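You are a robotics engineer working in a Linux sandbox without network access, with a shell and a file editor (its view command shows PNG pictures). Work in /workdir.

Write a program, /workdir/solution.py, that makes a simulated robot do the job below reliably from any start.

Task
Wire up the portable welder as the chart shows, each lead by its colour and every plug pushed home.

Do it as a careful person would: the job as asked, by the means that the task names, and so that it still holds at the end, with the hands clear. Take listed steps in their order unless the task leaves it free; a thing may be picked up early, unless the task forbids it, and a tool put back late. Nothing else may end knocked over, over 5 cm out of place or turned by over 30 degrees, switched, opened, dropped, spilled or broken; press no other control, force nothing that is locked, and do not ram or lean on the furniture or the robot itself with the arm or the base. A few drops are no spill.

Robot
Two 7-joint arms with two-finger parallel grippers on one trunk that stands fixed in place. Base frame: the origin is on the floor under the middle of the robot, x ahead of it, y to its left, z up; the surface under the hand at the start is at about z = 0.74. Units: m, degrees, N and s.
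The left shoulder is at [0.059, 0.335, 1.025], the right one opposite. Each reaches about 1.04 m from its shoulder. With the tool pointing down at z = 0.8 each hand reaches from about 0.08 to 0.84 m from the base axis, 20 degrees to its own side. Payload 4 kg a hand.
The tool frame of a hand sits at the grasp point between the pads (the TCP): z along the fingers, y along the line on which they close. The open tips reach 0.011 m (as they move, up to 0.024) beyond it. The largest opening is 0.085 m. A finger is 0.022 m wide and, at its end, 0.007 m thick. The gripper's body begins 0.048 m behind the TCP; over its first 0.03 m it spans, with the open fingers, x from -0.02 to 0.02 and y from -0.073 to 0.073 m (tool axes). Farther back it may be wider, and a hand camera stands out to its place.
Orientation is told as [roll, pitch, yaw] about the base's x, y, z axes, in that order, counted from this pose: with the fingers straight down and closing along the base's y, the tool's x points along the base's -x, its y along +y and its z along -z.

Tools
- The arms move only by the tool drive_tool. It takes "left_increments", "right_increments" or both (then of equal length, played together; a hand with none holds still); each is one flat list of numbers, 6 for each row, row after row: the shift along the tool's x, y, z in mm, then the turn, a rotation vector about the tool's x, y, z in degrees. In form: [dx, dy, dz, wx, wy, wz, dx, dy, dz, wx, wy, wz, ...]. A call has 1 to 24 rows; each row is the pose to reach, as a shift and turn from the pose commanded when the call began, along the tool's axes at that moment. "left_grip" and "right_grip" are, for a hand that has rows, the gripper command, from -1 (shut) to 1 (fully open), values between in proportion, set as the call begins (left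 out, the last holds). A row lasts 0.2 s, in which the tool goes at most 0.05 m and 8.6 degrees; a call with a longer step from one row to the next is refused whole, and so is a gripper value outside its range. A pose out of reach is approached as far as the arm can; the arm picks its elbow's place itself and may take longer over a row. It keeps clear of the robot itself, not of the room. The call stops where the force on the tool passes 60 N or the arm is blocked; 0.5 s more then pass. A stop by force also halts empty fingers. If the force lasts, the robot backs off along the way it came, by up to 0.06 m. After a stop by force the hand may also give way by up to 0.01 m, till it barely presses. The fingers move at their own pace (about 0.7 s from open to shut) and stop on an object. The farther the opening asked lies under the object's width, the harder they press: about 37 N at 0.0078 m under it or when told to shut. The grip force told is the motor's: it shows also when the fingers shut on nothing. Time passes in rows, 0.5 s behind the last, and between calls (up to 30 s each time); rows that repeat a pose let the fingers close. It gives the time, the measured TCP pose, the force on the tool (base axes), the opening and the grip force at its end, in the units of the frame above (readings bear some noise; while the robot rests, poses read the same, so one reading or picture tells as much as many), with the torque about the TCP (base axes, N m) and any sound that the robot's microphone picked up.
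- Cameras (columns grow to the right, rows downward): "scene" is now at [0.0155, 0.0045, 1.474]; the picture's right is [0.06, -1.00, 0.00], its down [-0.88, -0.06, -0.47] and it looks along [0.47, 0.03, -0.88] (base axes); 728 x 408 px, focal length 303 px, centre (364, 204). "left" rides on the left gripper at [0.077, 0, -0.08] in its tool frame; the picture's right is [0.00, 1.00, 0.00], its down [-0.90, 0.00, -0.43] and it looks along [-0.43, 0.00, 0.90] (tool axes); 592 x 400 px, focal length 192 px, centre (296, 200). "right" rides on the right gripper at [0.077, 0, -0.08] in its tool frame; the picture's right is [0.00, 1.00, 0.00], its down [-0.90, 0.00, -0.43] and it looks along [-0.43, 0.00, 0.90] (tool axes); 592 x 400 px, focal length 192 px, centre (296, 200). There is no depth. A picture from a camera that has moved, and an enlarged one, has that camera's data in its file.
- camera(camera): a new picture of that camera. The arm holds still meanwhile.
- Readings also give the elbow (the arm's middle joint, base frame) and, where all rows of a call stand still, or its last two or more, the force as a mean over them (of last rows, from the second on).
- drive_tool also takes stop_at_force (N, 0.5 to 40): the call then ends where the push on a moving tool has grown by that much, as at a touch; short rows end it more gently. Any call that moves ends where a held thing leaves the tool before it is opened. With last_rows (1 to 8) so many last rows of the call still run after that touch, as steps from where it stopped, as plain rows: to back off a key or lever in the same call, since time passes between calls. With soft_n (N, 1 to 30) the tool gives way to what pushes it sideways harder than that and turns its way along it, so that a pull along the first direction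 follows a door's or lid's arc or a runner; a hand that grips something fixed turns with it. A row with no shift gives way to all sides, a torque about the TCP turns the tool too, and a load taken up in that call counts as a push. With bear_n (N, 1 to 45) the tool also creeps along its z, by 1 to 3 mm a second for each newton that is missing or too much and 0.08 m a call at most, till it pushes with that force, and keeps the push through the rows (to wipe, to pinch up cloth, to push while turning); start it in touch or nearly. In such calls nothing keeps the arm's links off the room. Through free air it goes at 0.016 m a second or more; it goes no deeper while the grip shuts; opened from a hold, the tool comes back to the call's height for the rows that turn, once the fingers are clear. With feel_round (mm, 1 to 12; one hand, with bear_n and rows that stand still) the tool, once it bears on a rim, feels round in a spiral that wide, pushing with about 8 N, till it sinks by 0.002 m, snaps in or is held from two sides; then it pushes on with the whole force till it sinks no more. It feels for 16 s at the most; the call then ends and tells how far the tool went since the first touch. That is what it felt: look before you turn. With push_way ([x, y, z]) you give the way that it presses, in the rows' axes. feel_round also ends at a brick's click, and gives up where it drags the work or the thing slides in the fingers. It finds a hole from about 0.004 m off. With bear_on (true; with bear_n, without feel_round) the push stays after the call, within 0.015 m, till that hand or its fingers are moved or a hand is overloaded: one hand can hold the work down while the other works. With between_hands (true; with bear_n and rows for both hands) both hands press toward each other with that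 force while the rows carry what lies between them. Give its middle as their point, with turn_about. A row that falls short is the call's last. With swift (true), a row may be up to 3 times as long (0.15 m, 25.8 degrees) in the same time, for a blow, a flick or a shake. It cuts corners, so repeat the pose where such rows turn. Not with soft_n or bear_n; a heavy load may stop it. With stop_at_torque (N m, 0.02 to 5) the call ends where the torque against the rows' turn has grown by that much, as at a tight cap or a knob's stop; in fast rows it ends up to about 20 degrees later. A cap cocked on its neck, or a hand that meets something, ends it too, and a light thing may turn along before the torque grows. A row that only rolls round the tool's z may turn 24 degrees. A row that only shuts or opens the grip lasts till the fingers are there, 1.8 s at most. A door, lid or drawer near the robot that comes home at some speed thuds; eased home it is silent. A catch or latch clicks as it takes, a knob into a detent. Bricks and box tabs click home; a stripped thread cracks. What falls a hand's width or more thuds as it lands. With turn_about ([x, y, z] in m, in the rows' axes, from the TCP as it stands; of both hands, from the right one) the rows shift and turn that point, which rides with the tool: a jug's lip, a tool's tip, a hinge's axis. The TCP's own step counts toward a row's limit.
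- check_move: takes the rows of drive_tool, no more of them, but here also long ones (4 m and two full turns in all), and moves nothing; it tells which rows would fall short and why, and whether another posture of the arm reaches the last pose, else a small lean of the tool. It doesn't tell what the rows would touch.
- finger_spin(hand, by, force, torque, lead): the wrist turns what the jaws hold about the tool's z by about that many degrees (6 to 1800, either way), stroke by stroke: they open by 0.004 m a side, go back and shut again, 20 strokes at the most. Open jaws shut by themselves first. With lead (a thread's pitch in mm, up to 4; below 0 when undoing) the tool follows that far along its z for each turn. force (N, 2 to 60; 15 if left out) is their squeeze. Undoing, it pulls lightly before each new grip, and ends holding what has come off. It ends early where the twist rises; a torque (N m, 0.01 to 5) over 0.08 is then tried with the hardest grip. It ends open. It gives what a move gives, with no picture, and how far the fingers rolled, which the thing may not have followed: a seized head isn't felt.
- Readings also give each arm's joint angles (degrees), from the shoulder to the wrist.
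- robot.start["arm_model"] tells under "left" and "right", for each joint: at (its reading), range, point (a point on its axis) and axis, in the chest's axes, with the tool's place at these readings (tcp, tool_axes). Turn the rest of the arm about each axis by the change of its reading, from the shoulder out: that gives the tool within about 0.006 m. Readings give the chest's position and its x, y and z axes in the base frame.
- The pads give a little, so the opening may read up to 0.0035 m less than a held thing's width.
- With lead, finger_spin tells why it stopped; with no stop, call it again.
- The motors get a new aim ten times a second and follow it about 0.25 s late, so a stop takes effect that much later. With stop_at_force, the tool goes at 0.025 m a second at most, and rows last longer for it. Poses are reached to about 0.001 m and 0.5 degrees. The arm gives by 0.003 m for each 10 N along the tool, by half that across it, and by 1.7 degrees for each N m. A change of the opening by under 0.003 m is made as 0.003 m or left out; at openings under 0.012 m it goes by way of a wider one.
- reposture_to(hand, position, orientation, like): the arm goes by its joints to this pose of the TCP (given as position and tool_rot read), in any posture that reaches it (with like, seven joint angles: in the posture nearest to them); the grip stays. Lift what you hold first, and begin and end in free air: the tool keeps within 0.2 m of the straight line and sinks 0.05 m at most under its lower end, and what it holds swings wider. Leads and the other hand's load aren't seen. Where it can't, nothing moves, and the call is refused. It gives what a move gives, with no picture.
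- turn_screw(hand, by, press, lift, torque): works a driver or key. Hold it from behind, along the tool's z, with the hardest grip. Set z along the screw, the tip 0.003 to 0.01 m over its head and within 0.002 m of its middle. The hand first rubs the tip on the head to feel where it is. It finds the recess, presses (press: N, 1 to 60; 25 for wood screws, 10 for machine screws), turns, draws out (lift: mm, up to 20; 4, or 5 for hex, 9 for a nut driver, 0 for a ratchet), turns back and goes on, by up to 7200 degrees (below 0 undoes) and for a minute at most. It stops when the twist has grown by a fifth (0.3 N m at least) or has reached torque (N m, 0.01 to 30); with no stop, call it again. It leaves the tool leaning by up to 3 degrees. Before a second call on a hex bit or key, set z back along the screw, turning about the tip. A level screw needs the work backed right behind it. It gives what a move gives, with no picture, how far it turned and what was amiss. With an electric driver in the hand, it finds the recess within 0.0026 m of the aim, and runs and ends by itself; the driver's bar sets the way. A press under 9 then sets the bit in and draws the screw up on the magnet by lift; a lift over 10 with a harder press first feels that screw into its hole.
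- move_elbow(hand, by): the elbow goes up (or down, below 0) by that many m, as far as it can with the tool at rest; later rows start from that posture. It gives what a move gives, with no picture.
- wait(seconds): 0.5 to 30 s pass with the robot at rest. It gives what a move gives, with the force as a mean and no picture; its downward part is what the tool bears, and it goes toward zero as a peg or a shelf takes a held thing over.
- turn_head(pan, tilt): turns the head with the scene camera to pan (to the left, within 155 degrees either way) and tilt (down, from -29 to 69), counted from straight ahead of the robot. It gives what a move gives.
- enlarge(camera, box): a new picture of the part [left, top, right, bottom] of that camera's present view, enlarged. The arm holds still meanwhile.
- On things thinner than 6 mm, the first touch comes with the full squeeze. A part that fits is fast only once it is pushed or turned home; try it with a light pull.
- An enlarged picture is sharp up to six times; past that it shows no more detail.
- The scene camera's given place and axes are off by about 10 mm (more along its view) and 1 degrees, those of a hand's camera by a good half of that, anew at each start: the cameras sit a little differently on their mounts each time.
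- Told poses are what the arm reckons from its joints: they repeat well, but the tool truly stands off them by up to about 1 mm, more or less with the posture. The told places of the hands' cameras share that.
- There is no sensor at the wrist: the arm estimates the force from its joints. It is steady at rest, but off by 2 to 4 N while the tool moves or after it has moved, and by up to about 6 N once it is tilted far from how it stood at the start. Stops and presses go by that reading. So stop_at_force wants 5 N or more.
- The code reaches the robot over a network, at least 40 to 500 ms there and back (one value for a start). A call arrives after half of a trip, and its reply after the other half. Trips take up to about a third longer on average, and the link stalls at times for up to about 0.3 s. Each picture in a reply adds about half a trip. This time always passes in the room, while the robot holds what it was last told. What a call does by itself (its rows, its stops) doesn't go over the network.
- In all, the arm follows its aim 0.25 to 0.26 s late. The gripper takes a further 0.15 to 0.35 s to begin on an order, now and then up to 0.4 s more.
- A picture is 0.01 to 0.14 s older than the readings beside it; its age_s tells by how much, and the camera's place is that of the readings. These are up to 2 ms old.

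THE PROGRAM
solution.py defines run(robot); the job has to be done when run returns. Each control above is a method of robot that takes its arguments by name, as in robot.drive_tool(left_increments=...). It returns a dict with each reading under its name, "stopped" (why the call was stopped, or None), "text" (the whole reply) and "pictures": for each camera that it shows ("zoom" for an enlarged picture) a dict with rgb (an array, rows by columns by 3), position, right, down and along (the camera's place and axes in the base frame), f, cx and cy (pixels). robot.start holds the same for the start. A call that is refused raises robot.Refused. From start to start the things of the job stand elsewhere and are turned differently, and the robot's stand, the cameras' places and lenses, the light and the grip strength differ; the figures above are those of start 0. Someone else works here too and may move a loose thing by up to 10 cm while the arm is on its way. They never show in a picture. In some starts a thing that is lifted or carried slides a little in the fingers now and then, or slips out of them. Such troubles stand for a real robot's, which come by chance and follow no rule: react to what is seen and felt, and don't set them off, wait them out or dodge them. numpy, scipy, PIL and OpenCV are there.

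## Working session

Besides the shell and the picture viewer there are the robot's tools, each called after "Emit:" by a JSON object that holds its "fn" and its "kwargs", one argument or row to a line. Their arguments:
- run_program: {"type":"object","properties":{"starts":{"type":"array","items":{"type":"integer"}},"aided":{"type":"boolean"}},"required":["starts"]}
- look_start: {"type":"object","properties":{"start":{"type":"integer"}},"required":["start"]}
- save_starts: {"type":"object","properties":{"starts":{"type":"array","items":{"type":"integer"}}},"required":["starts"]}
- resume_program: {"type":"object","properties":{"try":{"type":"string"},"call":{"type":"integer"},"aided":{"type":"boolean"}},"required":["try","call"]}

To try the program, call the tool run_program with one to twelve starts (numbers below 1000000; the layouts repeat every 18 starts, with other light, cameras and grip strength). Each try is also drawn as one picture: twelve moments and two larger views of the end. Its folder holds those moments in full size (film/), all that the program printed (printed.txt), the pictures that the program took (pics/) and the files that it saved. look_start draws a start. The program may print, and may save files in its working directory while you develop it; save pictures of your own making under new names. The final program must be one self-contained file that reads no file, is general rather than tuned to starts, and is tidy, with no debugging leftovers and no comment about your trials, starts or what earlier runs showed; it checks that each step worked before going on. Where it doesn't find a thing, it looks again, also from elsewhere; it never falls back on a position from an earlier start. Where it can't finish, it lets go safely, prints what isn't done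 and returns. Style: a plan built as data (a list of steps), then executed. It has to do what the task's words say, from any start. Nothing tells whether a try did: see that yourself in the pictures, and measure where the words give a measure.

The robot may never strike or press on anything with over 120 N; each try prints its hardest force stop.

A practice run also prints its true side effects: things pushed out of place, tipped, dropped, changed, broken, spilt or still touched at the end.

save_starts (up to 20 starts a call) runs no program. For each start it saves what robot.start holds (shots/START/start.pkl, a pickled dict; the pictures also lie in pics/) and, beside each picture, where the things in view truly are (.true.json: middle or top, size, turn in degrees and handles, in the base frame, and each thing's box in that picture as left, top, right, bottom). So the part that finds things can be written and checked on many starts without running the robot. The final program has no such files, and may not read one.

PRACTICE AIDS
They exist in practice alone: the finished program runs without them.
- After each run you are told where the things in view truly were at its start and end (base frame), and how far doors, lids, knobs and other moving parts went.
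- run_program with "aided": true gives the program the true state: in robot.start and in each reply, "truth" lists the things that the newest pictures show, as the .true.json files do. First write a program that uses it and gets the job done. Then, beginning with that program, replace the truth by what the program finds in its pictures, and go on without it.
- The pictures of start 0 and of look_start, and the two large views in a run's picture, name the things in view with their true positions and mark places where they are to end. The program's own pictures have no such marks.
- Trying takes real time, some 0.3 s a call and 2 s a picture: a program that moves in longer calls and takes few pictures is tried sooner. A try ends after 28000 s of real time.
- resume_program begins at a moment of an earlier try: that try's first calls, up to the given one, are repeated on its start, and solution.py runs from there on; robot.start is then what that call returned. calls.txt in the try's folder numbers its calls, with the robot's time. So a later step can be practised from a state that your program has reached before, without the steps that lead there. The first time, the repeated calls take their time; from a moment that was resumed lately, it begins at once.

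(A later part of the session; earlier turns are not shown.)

```bash
cd /workdir; ls; ls dev; wc -l dev/p*.py
```

```text
dev
pics
runs
shots
solution.py
start0
v
base.py
cal0.pkl
conv.py
dbg.py
e1.py
e2.py
e3.py
e4.py
e5.py
fin.py
final.py
g1.py
kin.py
lg.py
lib.py
lq.py
lv.py
map1.py
map2.py
mk.sh
mont.py
mv.py
off.py
old3
old4
old5
old6
old7
p1.py
p2.py
p2b.py
p2c.py
p3.py
p4.py
p5.py
res.py
sh.py
sv.py
t1.py
t10.py
t11.py
t12.py
t13.py
t14.py
t15.py
t16.py
t17.py
t18.py
t19.py
t2.py
t20.py
t21.py
t22.py
t23.py
t24.py
t25.py
t26.py
t27.py
t28.py
t29.py
t3.py
t30.py
t31.py
t32.py
t33.py
t34.py
t35.py
t36.py
t37.py
t38.py
t39.py
t4.py
t40.py
t41.py
t42.py
t43.py
t5.py
t6.py
t7.py
t8.py
t9.py
tr.py
vis.py
x1.py
x2.py
x3.py
x4.py
x5.py
x6.py
x7.py
  339 dev/p1.py
  232 dev/p2.py
  208 dev/p2b.py
   39 dev/p2c.py
  131 dev/p3.py
  317 dev/p4.py
  502 dev/p5.py
 1768 total
```

```bash
cd /workdir/dev; cat p5.py
```

```text
# ---------------------------------------------------------------- the job

class Job:
    """The steps of the plan. Each raises Trouble if it can't confirm its result."""

    def __init__(self, robot):
        self.rig = Rig(robot)
        self.arms = list(self.rig.arms.values())
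        self.bench, self.chart, self.views = None, None, []

    # -- getting ready

    def park(self, arm):
        """Put the open hand aside, where its camera looks along the row of devices."""
        pose = (np.array([0.36, 0.50 * arm.side, 1.08]), tool_axes(90 * arm.side, -10))
        if self.bench:
            self.withdraw(arm)
            if arm.pose[0][2] < self.bench.table + CLEAR - 0.1:
                raise Trouble(f"the {arm.name} hand can't rise from the bench")
        if not (arm.is_at(pose) or arm.reposture(pose, PARKED)):
            arm.move((np.array([0.38, 0.15 * arm.side, 1.10]), turn(upright(arm.pose[1][:, 2])) @ arm.pose[1]))
            if not arm.reposture(pose, PARKED):
                arm.go(pose)
        if arm.reading("gripper_width") < 0.08:
            arm.move(opening=0.085)

    def clear_the_view(self):
        for arm in self.arms:
            position, axes = arm.pose
            arm.move((np.array([0.38, arm.side * max(0.3, arm.side * position[1]), 1.10]), axes))
        for arm in self.arms:
            self.park(arm)
        self.rig.turn_head(pan=0, tilt=57)

    def find_welder(self):
        for x, y in product((0.48, 0.68, 0.3), (0, 0.25, -0.25)):
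            guess = np.array([x, y, ROUGH_TABLE + SOCKET_HEIGHT["welder"]])
            row = socket_row(find_sockets(self.rig.look("scene", guess, 900), guess, 0.2, 0.3))
            if row is not None:
                return row
        raise Trouble("the welder's sockets are not to be seen")

    def measure_bench(self):
        """Look at the sockets with all cameras, and fit the cameras' mounts and the sockets' places together."""
        row = self.find_welder()
        middle = row.mean(0)
        views = [self.rig.look("scene", middle + [0, y, -0.03], 900) for y in (0.15, -0.15)]
        for arm in self.arms:
            views.append(self.rig.look(arm.name, middle + [0, 0.1 * arm.side, -0.03], 450))
            for offset, azimuth, tilt in CALIBRATION_POSES:
                pose = (middle + offset, tool_axes(azimuth * arm.side, tilt))
                if arm.can_go(pose):
                    arm.go(pose)
                    views.append(self.rig.look(arm.name, middle, 260))
            arm.move((middle + [-0.13, 0.1 * arm.side, 0.25], tool_axes(0)))
            self.park(arm)
        rows = [(view, socket_row(find_sockets(view, middle, 0.06, 0.10))) for view in views]
        sightings = [(view, i, view.project(seen[i])) for view, seen in rows if seen is not None for i in range(4)]
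        if any(sum(view.camera == hand for view, _, _ in sightings) < 12 for hand in HANDS):
            raise Trouble("a hand's camera did not see the welder's sockets")
        row, _ = adjust(self.rig.mounts, row, sightings)
        table = row[:, 2].mean() - SOCKET_HEIGHT["welder"]
        devices = name_devices(device_sockets(views, row, table), table)
        if len(devices) < len(PIN_L):
            raise Trouble(f"no socket found on the {', '.join(set(PIN_L) - set(devices))}")
        sightings += [(view, 4 + k, pixel) for k, (_, group) in enumerate(devices.values()) for view, pixel in group]
        places, misses = adjust(self.rig.mounts, np.r_[row, [place for place, _ in devices.values()]], sightings)
        if np.median(misses) > 0.0015:
            raise Trouble("the pictures of the sockets do not agree")
        sockets = dict(zip([("welder", i) for i in range(4)] + [(device, 0) for device in devices], places))
        yaws = {"welder": row_yaw(places[:4])}
        yaws.update({device: device_yaw(views, device, sockets[device, 0], yaws["welder"]) for device in devices})
        self.bench = Bench(np.median([p[2] - SOCKET_HEIGHT[name] for (name, _), p in sockets.items()]), sockets, yaws)
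        note("bench", table=self.bench.table, miss=1000 * np.median(misses), sockets=places[[0, 3, 4, 5, 6, 7], :2].ravel())

    def read_chart(self):
        behind = self.bench.middle("welder") + 0.27 * level(self.bench.yaws["welder"]) + 0.09 * UP
        for aside, focal in ((0, 800), (0, 600), (0.12, 800), (-0.12, 800)):
            self.chart = read_chart(self.rig.look("scene", behind + [0, aside, 0], focal))
            if self.chart:
                note("chart", chart=self.chart)
                return
        raise Trouble("the chart can't be read")

    def survey(self, closer=None):
        """Look over the bench from the head, from both parked hands and, with closer, from that arm's hand nearby."""
        bench = self.bench
        for arm in self.arms:
            self.park(arm)
        middle = bench.middle("welder") + [-0.08, 0, -0.05]
        views = [self.rig.look("scene", middle, 640)]
        views += [self.rig.look(arm.name, middle + [0, 0.1 * arm.side, 0], 420) for arm in self.arms]
        if closer:
            for aside in (0.15, -0.05):
                closer.move((middle + [-0.12, aside * closer.side, 0.27], tool_axes(20 * closer.side, 35)))
                views.append(self.rig.look(closer.name, middle + [0, aside * closer.side, 0], 260))
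            self.park(closer)
        for device in BLOCKS:
            before = bench.middle(device), bench.yaws[device]  #dev
            find_again(views, bench, device)
            if np.any(before[0] != bench.middle(device)): note("moved " + device, by=1000 * (bench.middle(device) - before[0]), yaw=np.degrees(bench.yaws[device] - before[1]))  #dev
        for socket in [socket for socket in bench.filled if has_come_out(views, bench, socket)]:
            note("out", socket=socket)
            del bench.filled[socket]
        for socket in bench.filled:
            if stands_proud(views, bench, socket):
                note("stands proud", socket=socket)
                bench.doubtful.add(socket)
        bench.loose = []
        for colour in HUE:
            plugs = [bench.seated(socket, colour) for socket, owner in bench.filled.items() if owner == colour]
            loose = find_plugs(views, colour, bench.table, plugs) if len(plugs) < 2 else []
            bench.loose += loose
            bench.cords[colour] = [trace_cord(views, plug, bench.table) for plug in plugs + loose]
        self.views = views

    def lead_order(self):
        """The leads' colours: one that lies on another comes before it, else the one that will have less slack.

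        Slack falls in loops over the welder, where it would get under the plugs that follow.
        """
        cords, order = self.bench.cords, []
        rest = sorted(HUE, key=lambda colour: -np.linalg.norm(np.subtract(*map(self.bench.sockets.get, self.sockets_of(colour)))))
        while rest:
            order.append(min(rest, key=lambda lower: sum(lies_on(self.views[0], cords, upper, lower) for upper in rest if upper != lower)))
            rest.remove(order[-1])
        note("order", order=order)
        return order

    # -- one lead

    def sockets_of(self, colour):
        number, device = self.chart[colour]
        return [("welder", number), (device, 0)]

    def connect(self, colour):
        """Put both plugs of the lead into their sockets, looking over the bench after each move."""
        closer = None
        for attempt in range(ATTEMPTS + 1):
            if closer or not self.views:
                self.survey(closer)
            sockets = [socket for socket in self.sockets_of(colour) if socket not in self.bench.filled]
            if not sockets:
                return
            if attempt < ATTEMPTS:
                closer = None
                try:
                    self.follow(self.choose_route(colour, sockets, attempt))
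                except Trouble as trouble:
                    print(f"{colour} lead: {trouble}")
                    closer = self.arms[attempt % 2] if self.views else None
        raise Trouble(f"the {colour} lead is not connected after {ATTEMPTS} attempts")

    def choose_route(self, colour, sockets, attempt):
        """Pick a plug, a grasp and an arm, and bring that arm to the start of a route that it can follow.

        A plug stuck close to a device is pulled into the open while the lead's other end is still free.
        """
        plugs = [plug for plug in self.bench.loose if plug.colour == colour]
        note("plugs " + colour, **{f"p{i}": np.r_[p.centre, p.way, self.bench.device_room(p.centre)] for i, p in enumerate(plugs)})
        if not plugs:
            raise Trouble("no loose plug is to be seen")
        routes = plugging_routes(self.arms, self.bench, plugs, sockets, PIN_L[self.chart[colour][1]])
        easy = [route for route in routes if route.grasp.cost < 3 + attempt / 2]
        stuck = [plug for plug in plugs if len(plugs) == 2 and attempt < 3 and self.bench.device_room(plug.centre) < 0.06
                 and not any(route.grasp.plug is plug for route in easy)]
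        route = (self.enter(fetching_routes(self.arms, self.bench, stuck)) or self.enter(easy)
                 or self.enter(routes + fetching_routes(self.arms, self.bench, plugs)))
        if not route:
            raise Trouble("no way found to take a plug")
        return route

    def enter(self, routes):
        """The cheapest of the routes that its arm, once at the entry, can follow; None if many have failed."""
        tried = []
        for route in sorted(routes, key=lambda route: route.cost):
            arm = route.arm
            if len(tried) < 16 and sum(arm is a and np.abs(route.posture - q).max() < rad(10) for a, q in tried) < 3:
                tried.append((arm, route.posture))
                for other in self.arms:
                    if other is not arm:
                        self.park(other)
                if arm.reposture(route.entry, route.posture) and arm.can_go(*route.picking, *route.carrying):
                    note("route", arm=arm.name, socket=route.socket, style=np.array(route.grasp.style), s=route.grasp.length, at=route.grasp.piece.centre, gcost=route.grasp.cost, cost=route.cost, tried=len(tried))
                    return route
        return None

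    def follow(self, route):
        views, self.views = self.views, []
        try:
            route.arm.go(backed_off(route.grasp.pose, 0.06), opening=route.grasp.opening)
            if route.socket:
                self.plug_in(route.arm, self.look_closely(route.arm, route.grasp, views), route.socket)
            else:
                self.fetch(route.arm, route.grasp, route.carrying)
        except Trouble:
            self.bench.failures.append(route.grasp.piece.centre)
            raise
        finally:
            self.withdraw(route.arm)

    def fetch(self, arm, grasp, poses):
        """Pull a plug that can't be taken well, by its body or its cord, to a better place."""
        close = self.rig.look(arm.name, grasp.piece.centre, 400)
        note("pinch", show=(close, grasp.piece), goal=poses[-1][0])
        if close.coloured(grasp.piece.centre + 0.003 * np.vstack([np.eye(3), -np.eye(3)]), grasp.plug.colour).max() < 0.5:
            raise Trouble("it is not where it was seen")
        self.shut_on(arm, grasp)
        arm.move(*poses[:-1], step=0.012, swing=6)
        arm.move(poses[-1], step=0.004, stop_at_force=8)
        note("fetched", width=1000 * arm.reading("gripper_width"), F=arm.reading("ft_force"))
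        arm.move(opening=0.03)
        arm.move(backed_off(arm.pose, 0.04), step=0.015)

    def plug_in(self, arm, grasp, socket):
        pin = PIN_L[self.chart[grasp.plug.colour][1]]
        held = self.take(arm, grasp)
        try:
            arm.go(raised(arm.pose, LIFT), step=0.02)
            for _ in range(3):
                held = self.carry(arm, held, socket, pin)
                if self.find_socket(arm, held, socket, pin) and self.push_in(arm, held, socket, pin):
                    return
            raise Trouble("the pin does not find the hole")
        except Trouble:
            self.put_back(arm, grasp)
            raise

    def look_closely(self, arm, grasp, views):
        """The grasp, set by a look at the plug from the hand that hovers over it."""
        close = self.rig.look(arm.name, grasp.plug.centre, 700)
        plug, shares = fit_plug([close] + views, grasp.plug, spread=(np.eye(3) / 0.003, np.eye(3) / 0.15))
        ahead, reverse = resemblance(close, plug.colour, np.tile(plug.centre, (2, 1)), np.array([plug.way, -plug.way]))
        note("close", moved=1000 * (plug.centre - grasp.plug.centre), way=plug.way, shares=shares, ahead=ahead, reverse=reverse, show=(close, plug))
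        if shares[0] < 0.5 or ahead < max(0.5, reverse):
            raise Trouble("the plug is not where it was seen")
        self.bench.loose = [plug if other is grasp.plug else other for other in self.bench.loose]
        grasps = [g for g in grasps_for(self.bench, plug) if g.pose[1][:, 2] @ grasp.pose[1][:, 2] > 0.9]
        if not grasps:
            raise Trouble("the fingers have no room round the plug")
        return min(grasps, key=lambda g: g.cost - 0.3 * (g.style == grasp.style))

    def shut_on(self, arm, grasp):
        """Go down to the grasp, feeling for the table, and shut the fingers. Gives the tool's pose."""
        arm.go(backed_off(grasp.pose, 0.03), opening=grasp.opening)
        free = arm.reading("ft_force")
        stopped = arm.move(raised(grasp.pose, -0.002 * grasp.to_table), step=0.004, stop_at_force=8)
        push, short = arm.reading("ft_force") - free, arm.pose[0] - grasp.pose[0]
        note("touch", short=1000 * short, F=push, stopped=bool(stopped))
        if short[2] > 0.0025:
            raise Trouble("the fingers met something on their way down")
        if stopped or push[2] > 2:
            arm.shift(UP * (0.0007 + 0.0003 * max(push[2], 0)))
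        pose = arm.pose
        arm.move(opening=0.0)
        note("grip", style=grasp.style, width=1000 * arm.reading("gripper_width"), force=arm.reading("grasp_force"))
        return pose

    def take(self, arm, grasp):
        """Grip the plug. Gives its pose in the tool frame."""
        held = grasp.plug.seen_from(self.shut_on(arm, grasp))
        if not arm.holds_plug:
            arm.move(opening=grasp.opening)
            raise Trouble("the fingers did not shut cleanly on the plug")
        self.bench.loose = [plug for plug in self.bench.loose if plug.colour != held.colour]
        return Plug(held.colour, held.centre * [1, 0, 1], unit(held.way * [1, 0, 1]))

    def look_in_hand(self, arm, held, pin):
        """Where the plug now sits between the pads."""
        if not arm.holds_plug:
            raise Trouble("the plug has left the fingers")
        view = self.rig.look(arm.name, held.carried_to(arm.pose).at(pin / 2 - 0.005), 820)
        pose = arm.pose_in(view)
        new, support = fit_held(view, pose, held, pin)
        note("held", at=1000 * new.centre, by=1000 * (new.centre - held.centre), slant=np.degrees(np.arctan2(-new.way[0], new.way[2])), wy=new.way[1], support=support, show=(view, new.carried_to(pose)))
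        if support < 0.33:
            raise Trouble("the plug can't be made out in the fingers")
        return new

    def carry(self, arm, held, socket, pin):
        """Bring the lifted plug, pin down, to a lookout beside the socket. Gives its pose in the fingers."""
        held = self.look_in_hand(arm, held, pin)
        options = carry_options(self.bench, arm.pose, held, socket, pin)
        strains = strain(arm, self.bench, np.tile(arm.joints, (len(options), 1)), [o[1] for o in options]) if options else []
        for _, poses in sorted(((min(more, 9) + cost, poses) for more, (cost, poses) in zip(strains, options)), key=lambda o: o[0]):
            if arm.can_go(*poses[1:]):
                arm.go(*poses[1:-3], step=0.025)
                note("carried", q=np.degrees(arm.joints), F=arm.reading("ft_force"))
                return self.look_in_hand(arm, held, pin)
        raise Trouble("the arm can't bring the plug to its socket")

    def find_socket(self, arm, held, socket, pin):
        """Sight the socket from the lookout, and again between the fingers from above it: the two lines cross in it.

        Gives False if its device turns out to stand somewhere else.
        """
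        known = self.bench.sockets[socket]
        view = self.rig.look(arm.name, known, 900)
        found = ring_centre(view, known)
        note("socket", off=None if found is None else 1000 * (found - known), show=(view, None))
        if found is not None and np.linalg.norm(found - known) < 0.004:
            self.bench.sockets[socket] = found
        else:
            views = [self.rig.look(camera, known, 700 if camera == "scene" else 330) for camera in self.rig.mounts]
            if find_again(views + [view], self.bench, socket[0]):
                note("moved " + socket[0], by=1000 * (self.bench.sockets[socket] - known))
                return False
        arm.go(*closing_poses(held, arm.pose, self.over_socket(arm, held, socket, pin + 0.018)), step=0.015)
        above = self.rig.look(arm.name, self.bench.sockets[socket], 900)
        pixel = view.project(self.bench.sockets[socket])
        for height in known[2] + np.array([0, 0.002, -0.002, 0.004, -0.004]):
            hole = ring_centre(above, view.at_height(pixel, height), (HOLE,))
            if hole is not None:
                place, miss = nearest_point([view.ray(pixel), above.ray(above.project(hole))])
                note("hole", off=1000 * (place - known), miss=1000 * miss, show=(above, None))
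                height = np.clip(place[2], known[2] - 0.0015, known[2] + 0.0015) if miss < 0.0006 else known[2]
                self.bench.sockets[socket] = above.at_height(above.project(hole), height)
                break
        else:  #dev
            note("nohole", show=(above, None))
        return True

    def over_socket(self, arm, held, socket, height):
        """The pose in which the plug stands upright with its body that high over the socket."""
        axes = turn(upright(arm.pose[1] @ held.way)) @ arm.pose[1]
        return holding(held, self.bench.sockets[socket] + UP * (BODY_L / 2 + height), axes)

    def line_up(self, arm, held, socket, pin):
        """Bring the pin's tip just over the hole. Gives the plug's pose in the fingers."""
        for _ in range(3):
            held = self.look_in_hand(arm, held, pin)
            before = held.carried_to(arm.pose)
            arm.go(self.over_socket(arm, held, socket, pin + 0.004), step=0.006)
            if np.linalg.norm((before.at(BODY_L / 2 + pin) - self.bench.sockets[socket])[:2]) < 0.004 and before.way[2] < -0.997:
                break
        return held

    def press(self, arm, tip, force, **options):
        """Bear straight down, yielding about the pin's tip (in the tool frame)."""
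        before = arm.pose  #dev
        arm.move(push_way=(-UP @ arm.pose[1]).tolist(), turn_about=tip.tolist(), bear_n=force, **options)
        note("press", n=force, heard=self.rig.heard.split(), went=1000 * (arm.pose[0] - before[0]), F=arm.reading("ft_force"), st=(self.rig.state["stopped"] or "")[28:70])

    def press_firmly(self, arm, tip, force):
        """Press, and ease off again so that the hand is left where it has got to. Gives how far it sprang back."""
        light = 2 + float(np.clip(arm.reading("ft_force")[2], 0, 6))
        self.press(arm, tip, force, soft_n=3, rest=10)
        lowest = arm.pose[0][2]
        self.press(arm, tip, light, soft_n=3, rest=6)
        return arm.pose[0][2] - lowest

    def push_in(self, arm, held, socket, pin):
        """Push the plug home and let it go. Gives False, with the plug lifted clear, if the pin missed the hole."""
        held = self.line_up(arm, held, socket, pin)
        tip, self.rig.heard = held.at(BODY_L / 2 + pin), ""
        self.press(arm, tip, PUSH, feel_round=4)
        at_once = self.rig.snapped
        if not at_once:
            self.press_firmly(arm, tip, PUSH)
        if not self.rig.snapped:
            with suppress(Trouble):
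                held = self.look_in_hand(arm, held, pin)
            if held.carried_to(arm.pose).at(BODY_L / 2 + pin)[2] > self.bench.sockets[socket][2] - 0.003:
                arm.go(raised(arm.pose, 0.04), step=0.01)
                return False
        self.bench.filled[socket] = held.colour
        self.bench.unheard.add(socket)
        axes = arm.pose[1]
        self.press_shoulder(arm, socket, [-PAD_HALF, 0, PAD_END] - 0.005 * unit(axes[:, 2] * [1, 1, 0]) @ axes, PUSH + 8)
        if not at_once:
            self.bench.doubtful.add(socket)
        arm.move(backed_off(arm.pose, 0.04), step=0.015)
        return True

    def press_shoulder(self, arm, socket, spot, force):
        """Shut the pads on the boot, at that spot of the tool frame, and push on the back of the plug's body.

        The plug is home if it has snapped and does not spring back.
        """
        bench, place, sprang = self.bench, self.bench.sockets[socket], np.inf
        arm.move(opening=0.024)
        for proud in (0.005, 0.011, 0.018, 0.026):
            axes = arm.pose[1]
            arm.move((place + UP * (BODY_L + proud) - axes @ spot, axes), step=0.01)
            arm.move(opening=0.0)
            note("boot", proud=1000 * proud, width=1000 * arm.reading("gripper_width"))
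            if arm.reading("gripper_width") < 0.0095:
                sprang = self.press_firmly(arm, (place - UP * PIN_L[self.chart[bench.filled[socket]][1]] - arm.pose[0]) @ arm.pose[1], force)
                note("seated", top=1000 * ((arm.pose[0] + arm.pose[1] @ spot)[2] - place[2] - BODY_L), sprang=1000 * sprang, width=1000 * arm.reading("gripper_width"))
            arm.move(opening=0.024)
            if np.isfinite(sprang):
                break
        if self.rig.snapped:
            bench.unheard.discard(socket)
        (bench.doubtful.add if socket in bench.unheard or sprang > 0.0015 else bench.doubtful.discard)(socket)

    # -- making sure

    def make_fast(self, socket):
        """If the plug may not be home, sweep away any cord caught under it and press it down from above."""
        swept = np.zeros(len(BEARINGS))
        for attempt in range(4):
            if not self.views:
                self.survey()
            if socket not in self.bench.filled or socket not in self.bench.doubtful:
                return
            if attempt < 3:
                route = self.enter(sweeping_routes(self.arms, self.bench, socket, 10 * (swept - self.look_for_cord(socket))))
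                if not route:
                    break
                way = route.carrying[0][0] - route.grasp.pose[0]
                swept += 0.5 * np.maximum(np.cos(BEARINGS - np.arctan2(way[1], way[0])), 0)
                self.sweep_and_press(route, PUSH + 8 + 5 * attempt)
        raise Trouble(f"the plug in the {socket[0]}'s socket does not stay down")

    def look_for_cord(self, socket):
        """For each of the BEARINGS, how clearly close pictures show a cord under that side of the plug."""
        place = self.bench.sockets[socket]
        views, self.views = [self.rig.look(camera, place, 2000) for camera in self.rig.mounts], []
        arm = self.rig.arms["left" if place[1] > 0 else "right"]
        for pose in ((place + [-0.10, 0.05 * arm.side, 0.24], tool_axes(0)), (place + [-0.03, 0.0, 0.22], tool_axes(0))):
            if arm.can_go(pose):
                arm.move(pose)
                views.append(self.rig.look(arm.name, place, 1100))
        scores = caught_cord(views, place)
        note("cord", best=np.degrees(BEARINGS[scores.argmax()]), scores=scores.round(1), show=(views[-1], None))
        return scores

    def sweep_and_press(self, route, force):
        arm, start, self.rig.heard = route.arm, route.grasp.pose, ""
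        try:
            arm.go(raised(start, 0.08), opening=route.grasp.opening)
            arm.move(start, step=0.005, stop_at_force=14)
            note("down", short=1000 * (arm.pose[0] - start[0]), F=arm.reading("ft_force"))
            arm.move(route.carrying[0], step=0.003, stop_at_force=14)
            note("swept", short=1000 * (arm.pose[0] - route.carrying[0][0]), F=arm.reading("ft_force"), peek=arm)
            arm.shift(0.02 * UP, step=0.01)
            self.press_shoulder(arm, route.socket, np.array([0, 0, PAD_END]), force)
        finally:
            self.withdraw(arm)

    # -- letting go

    def put_back(self, arm, grasp):
        """Lay a plug that is still in the fingers down where it was taken."""
        if arm.holds_plug:
            arm.shift(UP * np.clip(self.bench.table + 0.16 - arm.pose[0][2], 0, 0.06))
            arm.move(raised(grasp.pose, LIFT), step=0.025)
            arm.move(raised(grasp.pose, 0.03))
            arm.move(raised(grasp.pose, 0.001), step=0.004, stop_at_force=8)
        arm.move(opening=0.03)

    def withdraw(self, arm):
        """Take the empty hand up, out from among the cords; first back, where the trunk leaves room for that."""
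        for back, tipped in product((0.02, 0.0), (0.5, 1.0, 0.0)):
            position, axes = backed_off(arm.pose, back)
            poses = (position, axes), (np.r_[position[:2], self.bench.table + CLEAR], turn(tipped * upright(axes[:, 2])) @ axes)
            if arm.pose[0][2] < self.bench.table + CLEAR - 0.04 and (arm.can_go(*poses) or not back):
                arm.move(*poses, step=0.025)

    def left_undone(self):
        if not self.chart:
            return ["no lead is connected"]
        return [f"the {colour} plug {'may not be home' if socket in self.bench.filled else 'is not'} in the {socket[0]}'s socket"
                for colour in self.chart for socket in self.sockets_of(colour)
                if socket not in self.bench.filled or socket in self.bench.doubtful]


# ---------------------------------------------------------------- the plan

PREPARATION = [("clear_the_view",), ("measure_bench",), ("read_chart",), ("survey",)]


def wiring_plan(job):
    order = job.lead_order()
    return [("connect", colour) for colour in order] + [("make_fast", socket) for colour in order for socket in job.sockets_of(colour)]


def perform(job, step, tries=1):
    """Carry out one step: the name of a method of the job, and its arguments. Tells whether it worked."""
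    for _ in range(tries):
        try:
            getattr(job, step[0])(*step[1:])
            return True
        except Trouble as trouble:
            print(f"{step[0]}: {trouble}")
    return False


def run(robot):
    job = Job(robot)
    if all(perform(job, step, tries=3) for step in PREPARATION):
        plan = wiring_plan(job)
        for _ in range(2):
            if job.left_undone():
                for step in plan:
                    perform(job, step)
    for arm in job.arms:
        perform(job, ("park", arm))
    print("Not done: " + "; ".join(job.left_undone()) if job.left_undone() else "Done: all plugs are home.")
```

```bash
cd /workdir/dev; cat p3.py p4.py
```

```text
# ---------------------------------------------------------------- the robot

class Arm:
    """One arm's readings and moves. A pose is a pair: the TCP's position and the tool's axes."""

    def __init__(self, rig, name):
        self.rig, self.name, self.side = rig, name, SIDE[name]
        start = rig.robot.start
        self.chain = Chain(start["arm_model"][name], np.array(start["chest position"]))
        self.shoulder = self.chain.points[1]
        (place, camera_axes), (position, axes) = View(start["pictures"][name], name, rig.mounts).told, self.pose
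        self.seat = axes.T @ (place - position), axes.T @ camera_axes

    def reading(self, name):
        return np.array(self.rig.state[f"{self.name}_{name}"])

    @property
    def pose(self):
        axes = Rot.from_euler("xyz", self.reading("tool_rot"), degrees=True).as_matrix() @ TOOL_DOWN
        return set_right((self.reading("position"), axes), self.hinges, self.rig.mounts[self.name][6:])

    @property
    def hinges(self):
        return np.array(self.chain.forward(self.joints[None])[2:])[:, 0]

    @property
    def joints(self):
        return rad(self.reading("joint angles"))

    @property
    def holds_plug(self):
        return 0.0105 < self.reading("gripper_width") < 0.016

    def pose_in(self, view):
        """The tool's pose at the moment of a picture of its own camera."""
        place, axes = set_right(view.told, view.hinges, self.rig.mounts[self.name][6:])
        return place - axes @ self.seat[1].T @ self.seat[0], axes @ self.seat[1].T

    def rows(self, base, poses):
        rows = [np.r_[1000 * base[1].T @ (p - base[0]), Rot.from_matrix(base[1].T @ axes).as_rotvec(degrees=True)]
                for p, axes in poses]
        return {f"{self.name}_increments": np.ravel(rows).tolist()}

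    def move(self, *waypoints, opening=None, step=0.04, swing=8.0, rest=2, **options):
        """Go through the waypoints in straight lines. Gives why the robot stopped, or None."""
        poses = [self.pose]
        for waypoint in waypoints:
            poses += between(poses[-1], waypoint, step, swing)
        poses += poses[-1:] * rest
        if opening is not None:
            options[f"{self.name}_grip"] = float(np.clip(2 * opening / 0.085 - 1, -1, 1))
        for first in range(1, len(poses), 24):
            stopped = self.rig.call("drive_tool", **self.rows(poses[first - 1], poses[first:first + 24]), **options)
            if stopped:
                return stopped
        return None

    def shift(self, by, **options):
        position, axes = self.pose
        return self.move((position + by, axes), **options)

    def go(self, *waypoints, **options):
        """A move through free air, which has to arrive."""
        stopped = self.move(*waypoints, **options)
        if stopped or not self.is_at(waypoints[-1]):
            raise Trouble(f"the {self.name} hand did not get where it was sent: {stopped or 'it fell short'}")

    def is_at(self, pose, within=0.006):
        position, axes = self.pose
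        return np.linalg.norm(position - pose[0]) < within and Rot.from_matrix(axes.T @ pose[1]).magnitude() < rad(3)

    def can_go(self, *waypoints):
        poses = [self.pose]
        for waypoint in waypoints:
            poses += between(poses[-1], waypoint, 1.0, 60.0)
        try:
            return "fall short" not in self.rig.robot.check_move(**self.rows(poses[0], poses[1:]))["text"]
        except self.rig.robot.Refused:
            return False

    def reposture(self, pose, like):
        """Go to the pose by the joints, in the posture nearest to like. Tells whether it got there."""
        orientation = Rot.from_matrix(pose[1] @ TOOL_DOWN).as_euler("xyz", degrees=True)
        try:
            self.rig.call("reposture_to", hand=self.name, position=pose[0].tolist(), orientation=orientation.tolist(),
                          like=np.degrees(like).tolist())
        except Trouble:
            return False
        return self.is_at(pose)


class Rig:
    """The robot as a whole: its newest readings, its arms and its cameras."""

    def __init__(self, robot):
        self.robot, self.state, self.heard = robot, robot.start, ""
        self.mounts = {camera: 0 * MOUNT_SPREAD for camera in ("scene",) + HANDS}
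        self.scene = robot.start["pictures"]["scene"]
        self.arms = {name: Arm(self, name) for name in HANDS}

    def call(self, tool, **arguments):
        try:
            self.state = getattr(self.robot, tool)(**arguments)
        except self.robot.Refused as refusal:
            raise Trouble(f"{tool} was refused: {refusal}") from refusal
        self.heard += " " + str(self.state.get("heard", ""))
        return self.state["stopped"]

    @property
    def snapped(self):
        return "snap" in self.heard

    def turn_head(self, pan, tilt):
        self.call("turn_head", pan=pan, tilt=tilt)
        self.scene = self.robot.camera(camera="scene")["pictures"]["scene"]

    def look(self, camera, point, focal):
        """A new picture round the point, enlarged to about that focal length in pixels."""
        whole = View(self.scene if camera == "scene" else self.robot.start["pictures"][camera], camera, self.mounts)
        hinges = whole.hinges
        if camera != "scene":
            arm = self.arms[camera]
            (position, axes), hinges = arm.pose, arm.hinges
            whole.told = position + axes @ arm.seat[0], axes @ arm.seat[1]
        size = np.array(whole.rgb.shape[1::-1], float)
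        half = size / 2 / np.clip(focal / whole.f, 1.05, 6.0)
        middle = np.clip(whole.project(np.asarray(point)), half, size - half)
        box = np.round(np.r_[middle - half, middle + half]).astype(int).tolist()
        return View(self.robot.enlarge(camera=camera, box=box)["pictures"]["zoom"], camera, self.mounts, hinges)


# ---------------------------------------------------------------- planning

def hand_balls(opening):
    """Balls that cover the hand in its tool frame: their middles and radii. The first 12 are the fingers."""
    w = opening / 2
    fours = [(0.007, w + 0.0035, 0.020, 0.004), (0.005, w + 0.0065, 0.009, 0.007), (0.005, w + 0.008, -0.004, 0.008),
             (0.008, w + 0.018, -0.022, 0.012), (0.005, w + 0.028, -0.043, 0.015), (0.004, 0.048, -0.066, 0.016)]
    balls = [(a * x, b * y, z, r) for x, y, z, r in fours for a in (-1, 1) for b in (-1, 1)]
    balls += [(x, b * y, z, r) for b in (-1, 1)
              for x, y, z, r in ((-0.04, 0.012, -0.102, 0.016), (-0.04, 0.012, -0.125, 0.016), (0.055, 0.025, -0.16, 0.025))]
    balls += [(0.075, 0, -0.095, 0.024), (0, 0, -0.09, 0.04)] + [(0, 0, z, 0.047) for z in (-0.13, -0.18, -0.23, -0.28)]
    return np.array(balls)[:, :3], np.array(balls)[:, 3]


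def hand_room(bench, poses, opening, but=None):
    """The least gap, over the poses, between the hand and the things on the bench."""
    middles, radii = hand_balls(opening)
    points = np.array([position + middles @ axes.T for position, axes in poses])
    return min((bench.room(points, but) - radii).min(), (points[:, 12:, 2] - radii[12:]).min() - bench.table)


def backed_off(pose, by):
    return pose[0] - by * pose[1][:, 2], pose[1]


def raised(pose, by):
    return pose[0] + by * UP, pose[1]


@dataclass
class Grasp:
    """How the open hand stands round a piece of a lead before it shuts.

    The piece is the plug or its cord, a length away from it, as it will lie between the shut pads.
    With a sense of -1 the piece's way points back along the lead.
    """
    plug: Plug
    piece: Plug
    style: tuple
    pose: tuple
    opening: float
    to_table: bool
    cost: float
    length: float = 0.0
    sense: int = 1


def grip_axes(way, slant, roll):
    """The tool's axes with the fingers at that angle to way, rolled round it from above; and the side they come to."""
    first, second = across(way)
    inward, slant = np.cos(rad(roll)) * second + np.sin(rad(roll)) * first, rad(slant)
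    x, z = np.cos(slant) * inward - np.sin(slant) * way, np.sin(slant) * inward + np.cos(slant) * way
    return np.stack([x, np.cross(z, x), z], 1), inward


def make_grasp(bench, plug, style, piece=None, length=0.0, sense=1):
    """The grasp of that style on the plug or, just to pull it elsewhere, on a piece of the lead; None if it has no room.

    A style is the angle from the fingers to the piece's way, the roll round that way, the opening and the skew.
    """
    slant, roll, opening, skew = style
    (piece, ahead), radius = (piece, 0.013) if piece else (plug, 0.007), CORD_R if length else BODY_R
    turned = Plug(plug.colour, piece.centre, turn(UP * rad(skew)) @ piece.way * sense)
    axes, inward = grip_axes(turned.way, slant, roll)
    tips = np.array([(a * PAD_HALF, b * (opening / 2 + 0.007), PAD_END) for a in (-1, 1) for b in (-1, 1)]) @ axes.T
    position = turned.at(ahead - tips[0] @ turned.way) + inward * (0.010 - tips[2] @ inward)
    sunk = bench.table + 0.0008 - (position + tips)[:, 2].min()
    lift = max(sunk, 0) / max(-inward[2], 0.05)
    if axes[2, 2] > -0.25 or abs(axes[2, 1]) > 0.8 or lift > 0.010 - 0.44 * radius:
        return None
    pose = (position - inward * lift, axes)
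    room = hand_room(bench, [backed_off(pose, by) for by in (0, 0.015, 0.03, 0.06)], opening, None if length else plug)
    if room < 0.002:
        return None
    own = finely(bench.cords.get(plug.colour, []))
    cords = np.r_[bench.other_cords(plug.colour), own[np.linalg.norm(np.cross(own - piece.centre, piece.way), axis=1) > 0.008]]
    cords = np.abs((cords - pose[0]) @ axes - [0, 0, PAD_END - 0.02])
    caught = np.clip((np.array([PAD_HALF + 0.004, opening / 2 + 0.010, 0.024]) - cords).min(1) / 0.004, 0, 1)
    cost = (abs(slant - 78) / 25 + np.degrees(abs(np.arcsin(axes[2, 1]))) / 30 + abs(0.03 - opening) * 60 + abs(skew) / 80
            + min(max(lift - 0.004, 0) * 500, 1.5) + max(0.01 - room, 0) * 150 + 3 * caught.max(initial=0)
            + 2 * sum(np.linalg.norm(piece.centre - place) < 0.008 for place in bench.failures))
    return Grasp(plug, turned, style, pose, opening, sunk > 0, cost, length, sense)


def best_grasps(grasps):
    return sorted((grasp for grasp in grasps if grasp), key=lambda grasp: grasp.cost)


def grasps_for(bench, plug):
    """The grasps in which the plug can be seen well and pushed home."""
    return best_grasps(make_grasp(bench, plug, style) for style in product((78, 70), ROLLS, (0.03, 0.022), (0,)))


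def pinches_for(bench, plug, cord):
    """The grasps, on the plug or on its cord, that will do to pull it elsewhere.

    A hand that comes in low and askew needs less room beside a device; its pads then turn the piece to them.
    """
    pieces = [(0.0, plug)] + [(k * CORD_STEP, Plug(plug.colour, cord[k], unit(cord[k - 1] - cord[k + 1])))
                              for k in range(5, min(len(cord) - 1, 36), 2)]
    (middle, yaw), grasps = bench.row(), []
    for (length, piece), sense in product(pieces, (1, -1)):
        styles = list(product((90, 70, 50), ROLLS, (0.03,) if length else (0.03, 0.022), (0,)))
        styles += [(slant, 0, (0.018 if length else 0.028) + 0.012 * abs(np.tan(rad(skew))), skew)
                   for skew in (25, -25, 40, -40, 52, -52) for slant in (60, 45)]
        for grasp in best_grasps(make_grasp(bench, plug, style, piece, length, sense) for style in styles)[:1 if length else 3]:
            grasp.cost += 0.5 * bool(length) + 30 * length + 40 * max((piece.centre - middle) @ level(yaw), 0)
            grasps.append(grasp)
    return best_grasps(grasps)


def upright(way):
    """The least turn that points way straight down."""
    return unit(np.cross(way, -UP)) * np.arccos(np.clip(-way[2], -1, 1))


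def holding(held, centre, axes):
    """The tool's pose with these axes that has the held plug's middle at centre."""
    return centre - axes @ held.centre, axes


def closing_poses(held, start, end):
    """From the lookout to a pose over the socket: the plug comes in from the front and rights itself on the way."""
    axes = start[1] @ turn(Rot.from_matrix(start[1].T @ end[1]).as_rotvec() / 2)
    centre = held.carried_to(end).centre - 0.03 * unit(end[1][:, 2] * [1, 1, 0])
    centre[2] = (centre[2] + held.carried_to(start).centre[2]) / 2
    return [holding(held, centre, axes), end]


def carry_poses(bench, start, held, socket, pin, style):
    """The way from start to a lookout before the socket, and three more poses from there until the plug is home.

    A style is the azimuth in which the fingers point at the end, the whole turns added, how late the hand
    pitches and the extra height. At the lookout the hand is still tipped down, which keeps the wrist off the trunk.
    """
    heading, turns, late, extra = style
    place, stood = bench.sockets[socket], turn(upright(start[1] @ held.way)) @ start[1]
    yaw = (heading - np.arctan2(stood[1, 2], stood[0, 2]) + np.pi) % (2 * np.pi) - np.pi
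    yaw -= turns * 2 * np.pi * np.sign(yaw)
    pitch = Rot.from_matrix(turn(rad(30) * level(heading - yaw + np.pi / 2)) @ stood @ start[1].T).as_rotvec()
    begin, over = held.carried_to(start).centre, place + UP * (BODY_L / 2 + pin + 0.025)
    lookout = over - 0.06 * level(heading) + 0.05 * np.sign(begin[1] - place[1]) * level(heading + np.pi / 2)
    lookout[2] = max(lookout[2], bench.table + 0.10) + extra / 2
    poses = [holding(held, begin + t * (lookout - begin) + UP * extra * np.sin(np.pi * t),
                     turn(UP * yaw * t) @ turn(pitch * t ** late) @ start[1]) for t in np.linspace(0, 1, 15)[1:]]
    over, home = (holding(held, centre, turn(UP * yaw) @ stood) for centre in (over, place + UP * BODY_L / 2))
    return poses + closing_poses(held, poses[-1], over) + [home]


def carry_options(bench, start, held, socket, pin):
    """The ways to the socket on which the hand and the plug meet nothing: a list of (cost, poses)."""
    options = []
    for offset, whole, late in product((0, 12, -12, 24, -24, 38, -38, 55, -55, 70, -70), (0, 1), (1, 4)):
        for extra in (0.0, 0.04, 0.09):
            poses = carry_poses(bench, start, held, socket, pin, (bench.yaws[socket[0]] + rad(offset), whole, late, extra))
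            room = hand_room(bench, [backed_off(poses[-1], by) for by in (0, 0.02, 0.05)], 0.024)
            if room < 0.001:
                break
            tips = np.array([held.carried_to(pose).at(BODY_L / 2 + pin) for pose in poses[:-1]])
            if min(hand_room(bench, poses[2:-1], 0.014), bench.room(tips).min()) > 0.012:
                options.append((abs(offset) / 60 + 1.5 * whole + 8 * extra + max(0.004 - room, 0) * 200, [start] + poses))
                break
    return options


def laying_points(centres, ways, length):
    """Where a cord is held, that far from a plug: with the plug hanging over its place, and with it laid there."""
    return (centres - ways * min(length, 0.03) + UP * (0.035 + 0.85 * length),
            centres - ways * min(length, 0.03 + 0.3 * length) + UP * 0.7 * max(length - 0.06, 0))


def laying_poses(bench, grasp, centre, way):
    """Lift what is gripped till the plug hangs over its new place, and lay that down."""
    held = grasp.piece.seen_from(grasp.pose)
    slope = rad(np.clip(600 * (grasp.length - 0.04), 0, 50))
    axes, _ = grip_axes((np.cos(slope) * way - np.sin(slope) * UP) * grasp.sense, grasp.style[0], 0)
    over, end = laying_points(centre, way, grasp.length)
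    drawn = grasp.piece.centre - 0.025 * grasp.pose[1][:, 2]
    lifted = drawn + 0.2 * (over - drawn)
    lifted[2] = max(drawn[2], over[2])
    spin = Rot.from_matrix(axes @ grasp.pose[1].T).as_rotvec()
    poses = [holding(held, drawn, grasp.pose[1])]
    poses += [holding(held, lifted + t * (over - lifted), turn(spin * t) @ grasp.pose[1]) for t in np.linspace(0, 1, 6)]
    last = holding(held, end, axes)
    last = raised(last, max(bench.table + 0.003 - PAD_END * axes[2, 2] + PAD_HALF * abs(axes[2, 0]) - last[0][2], 0))
    return poses + [raised(last, 0.01), last]


def laying_options(bench, grasp):
    """The ways to bring the plug, by that grasp, to a free place before the devices: a list of (cost, poses)."""
    plug, length, (middle, yaw) = grasp.plug, grasp.length, bench.row()
    out, aside, azimuth = np.array(list(product(np.arange(0.10, 0.181, 0.016), np.arange(-0.24, 0.25, 0.02), rad(np.arange(0, 360, 30))))).T
    centres = middle + UP * BODY_R - np.outer(out, level(yaw)) + np.outer(aside, level(yaw + np.pi / 2))
    ways = np.array([level(yaw + angle) for angle in azimuth])
    spots = centres[:, None] + np.array([-0.02, 0, 0.02])[:, None] * ways[:, None]
    others = [other.at(np.arange(-0.06, 0.045, 0.01)) for other in bench.loose if other is not plug]
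    gap = cdist(spots.reshape(-1, 3), np.concatenate([bench.other_cords(plug.colour)] + others)).min(1, initial=1).reshape(-1, 3).min(1)
    cramped = np.maximum(0.08 + 0.15 * length - bench.device_room(spots).min(1), 0)
    swing = np.arccos(np.clip(ways @ grasp.piece.way * grasp.sense, -1, 1))
    travel = np.linalg.norm(centres - plug.centre, axis=1)
    idle = (travel < 0.025) & (ways @ plug.way > 0.8)
    costs = (25 * np.maximum(0.045 - gap, 0) + 150 * np.maximum(0.03 - gap, 0) + 70 * cramped
             + 1.5 * np.maximum(np.cos(azimuth), 0) + 10 * travel + 0.6 * swing + 3 * idle)
    holds = np.array(laying_points(centres, ways, length))
    costs[(middle - holds[1]) @ level(yaw) > 0.19] = np.inf
    for socket in (socket for socket, colour in bench.filled.items() if colour == plug.colour):
        spans = holds - bench.sockets[socket] - UP * (BODY_L + BOOT_L)
        taut = np.linalg.norm(spans, axis=-1).max(0) > 0.8 * (CORD_L - length) - 0.02
        costs += np.where(taut, np.inf, (1 - (unit(spans[1] * [1, 1, 0]) * ways).sum(1)) * min(0.3 + 7 * length, 1))
    options = []
    for k in np.argsort(costs)[:60]:
        if np.isfinite(costs[k]) and len(options) < 8:
            poses = laying_poses(bench, grasp, centres[k], ways[k])
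            if min(hand_room(bench, poses, 0.014, plug), hand_room(bench, poses[-1:], 0.03, plug)) > 0.002:
                options.append((costs[k], poses))
    return options


def strain(arm, bench, postures, routes):
    """Follow routes of equal length, each from its own posture. Gives a cost for each, infinite where one fails."""
    positions, axes = (np.array([[pose[k] for pose in route] for route in routes]) for k in (0, 1))
    q, cost, other = postures, np.zeros(len(routes)), arm.shoulder[:2] * [1, -1]
    for step in range(positions.shape[1]):
        last, (q, miss, joints) = q, arm.chain.solve(q, positions[:, step], axes[:, step], rounds=4)
        limbs = np.concatenate([np.linspace(joints[:, a], joints[:, b], 4, axis=1) for a, b in ((2, 3), (3, 5), (5, 6))], 1)
        gaps = [np.linalg.norm(limbs[..., :2], axis=-1) - 0.08, bench.room(limbs) - 0.06, limbs[..., 2] - bench.table - 0.06,
                np.linalg.norm(limbs[..., :2] - other, axis=-1) - 0.12]
        gap, margin = np.min(gaps, axis=(0, 2)), arm.chain.margin(q)
        here = (np.maximum(18 - margin, 0) / 8 + np.maximum(0.05 - gap, 0) * 30
                + np.maximum(np.degrees(np.abs(q - last)).max(1) - 45, 0) / 20 + np.maximum(1.15 - joints[:, 3, 2], 0) * 5)
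        cost = np.maximum(cost, np.where((miss > 0.003) | (margin < 3) | (gap < 0), np.inf, here))
    return cost


def entry_pose(arm, bench, grasp):
    """High over the plug, or as near to that as the arm easily reaches: there it may change its posture."""
    position, axes = backed_off(grasp.pose, 0.06)
    position = np.array([min(position[0], bench.middle("welder")[0] - 0.05), position[1], bench.table + 0.32])
    away = (position - arm.shoulder) * [1, 1, 0]
    position -= unit(away) * max(np.linalg.norm(away) - 0.56, 0)
    return position, turn(upright(axes[:, 2])) @ axes


def postures_at(arm, pose):
    """A few elbow-up postures in which the arm reaches the pose."""
    bearing = arm.side * np.degrees(np.arctan2(*(pose[0] - arm.shoulder)[1::-1]))
    seeds = rad([[-bearing - swivel / 2, 25, swivel, 90, 0, 70, roll]
                 for swivel in (-110, -75, -40, 0, 40, 75, 110) for roll in (-120, 0, 120)])
    q, miss, _ = arm.chain.solve(seeds, *pose)
    kept = []
    for posture in q[(miss < 0.001) & (arm.chain.margin(q) > 5)]:
        if all(np.abs(posture - other).max() > rad(15) for other in kept):
            kept.append(posture)
    return kept


@dataclass
class Route:
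    """One arm's whole way with one plug, from the entry pose on: to a socket or, with none, to a better place."""
    cost: float
    arm: object
    posture: np.ndarray
    entry: tuple
    grasp: Grasp
    socket: tuple
    picking: list
    carrying: list


def routes_for(arms, bench, grasp, socket, options, cost=0.0):
    routes = []
    for arm in arms:
        entry = entry_pose(arm, bench, grasp)
        picking = between(entry, backed_off(grasp.pose, 0.06), 0.15, 90) + [grasp.pose]
        tried = [Route(cost + grasp.cost + more, arm, posture, entry, grasp, socket, picking, poses)
                 for posture in postures_at(arm, entry) for more, poses in options]
        if tried:
            strains = strain(arm, bench, np.array([r.posture for r in tried]), [picking + r.carrying for r in tried])
            for route, more in zip(tried, strains):
                route.cost += more
            routes += [route for route in tried if np.isfinite(route.cost)]
    return routes


def plugging_routes(arms, bench, plugs, sockets, pin):
    """The routes that take one of the plugs to one of the sockets. A plug close to a device had better go first."""
    routes = []
    for plug in plugs:
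        cramped = sum(max(0.08 - bench.device_room(other.centre), 0) for other in plugs if other is not plug)
        for grasp, socket in product(grasps_for(bench, plug)[:2], sockets):
            options = carry_options(bench, raised(grasp.pose, LIFT), plug.seen_from(grasp.pose), socket, pin)
            distance = np.linalg.norm(bench.sockets[socket] - plug.centre)
            routes += routes_for(arms, bench, grasp, socket, options, 8 * distance + 120 * cramped)
    return routes


def fetching_routes(arms, bench, plugs):
    routes = []
    for plug in plugs:
        cord = min(bench.cords[plug.colour], key=lambda points: np.linalg.norm(points[0] - plug.centre))
        choices = (routes_for(arms, bench, grasp, None, laying_options(bench, grasp)) for grasp in pinches_for(bench, plug, cord)[:16])
        routes += sum(islice(filter(None, choices), 5), [])
    return routes


def sweeping_routes(arms, bench, socket, costs):
    """The routes on which the fingers come down astride a standing plug and slide past it toward one of the BEARINGS."""
    plug, routes = bench.seated(socket, bench.filled[socket]), []
    for k, turned in product(np.argsort(costs), (0, 180)):
        axes, middle = tool_axes(np.degrees(BEARINGS[k]) + turned), bench.sockets[socket] + UP * PAD_END
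        start, end = ((middle + (edge - PAD_HALF) * level(BEARINGS[k]), axes) for edge in (-0.009, 0.015))
        poses = [end, raised(end, 0.02), (middle + UP * BODY_L, axes)]
        if len(routes) < 40 and hand_room(bench, [raised(pose, 0.005) for pose in [start] + poses], 0.02) > 0:
            routes += routes_for(arms, bench, Grasp(plug, plug, (), start, 0.02, True, costs[k]), socket, [(0.0, poses)])
    return routes
```

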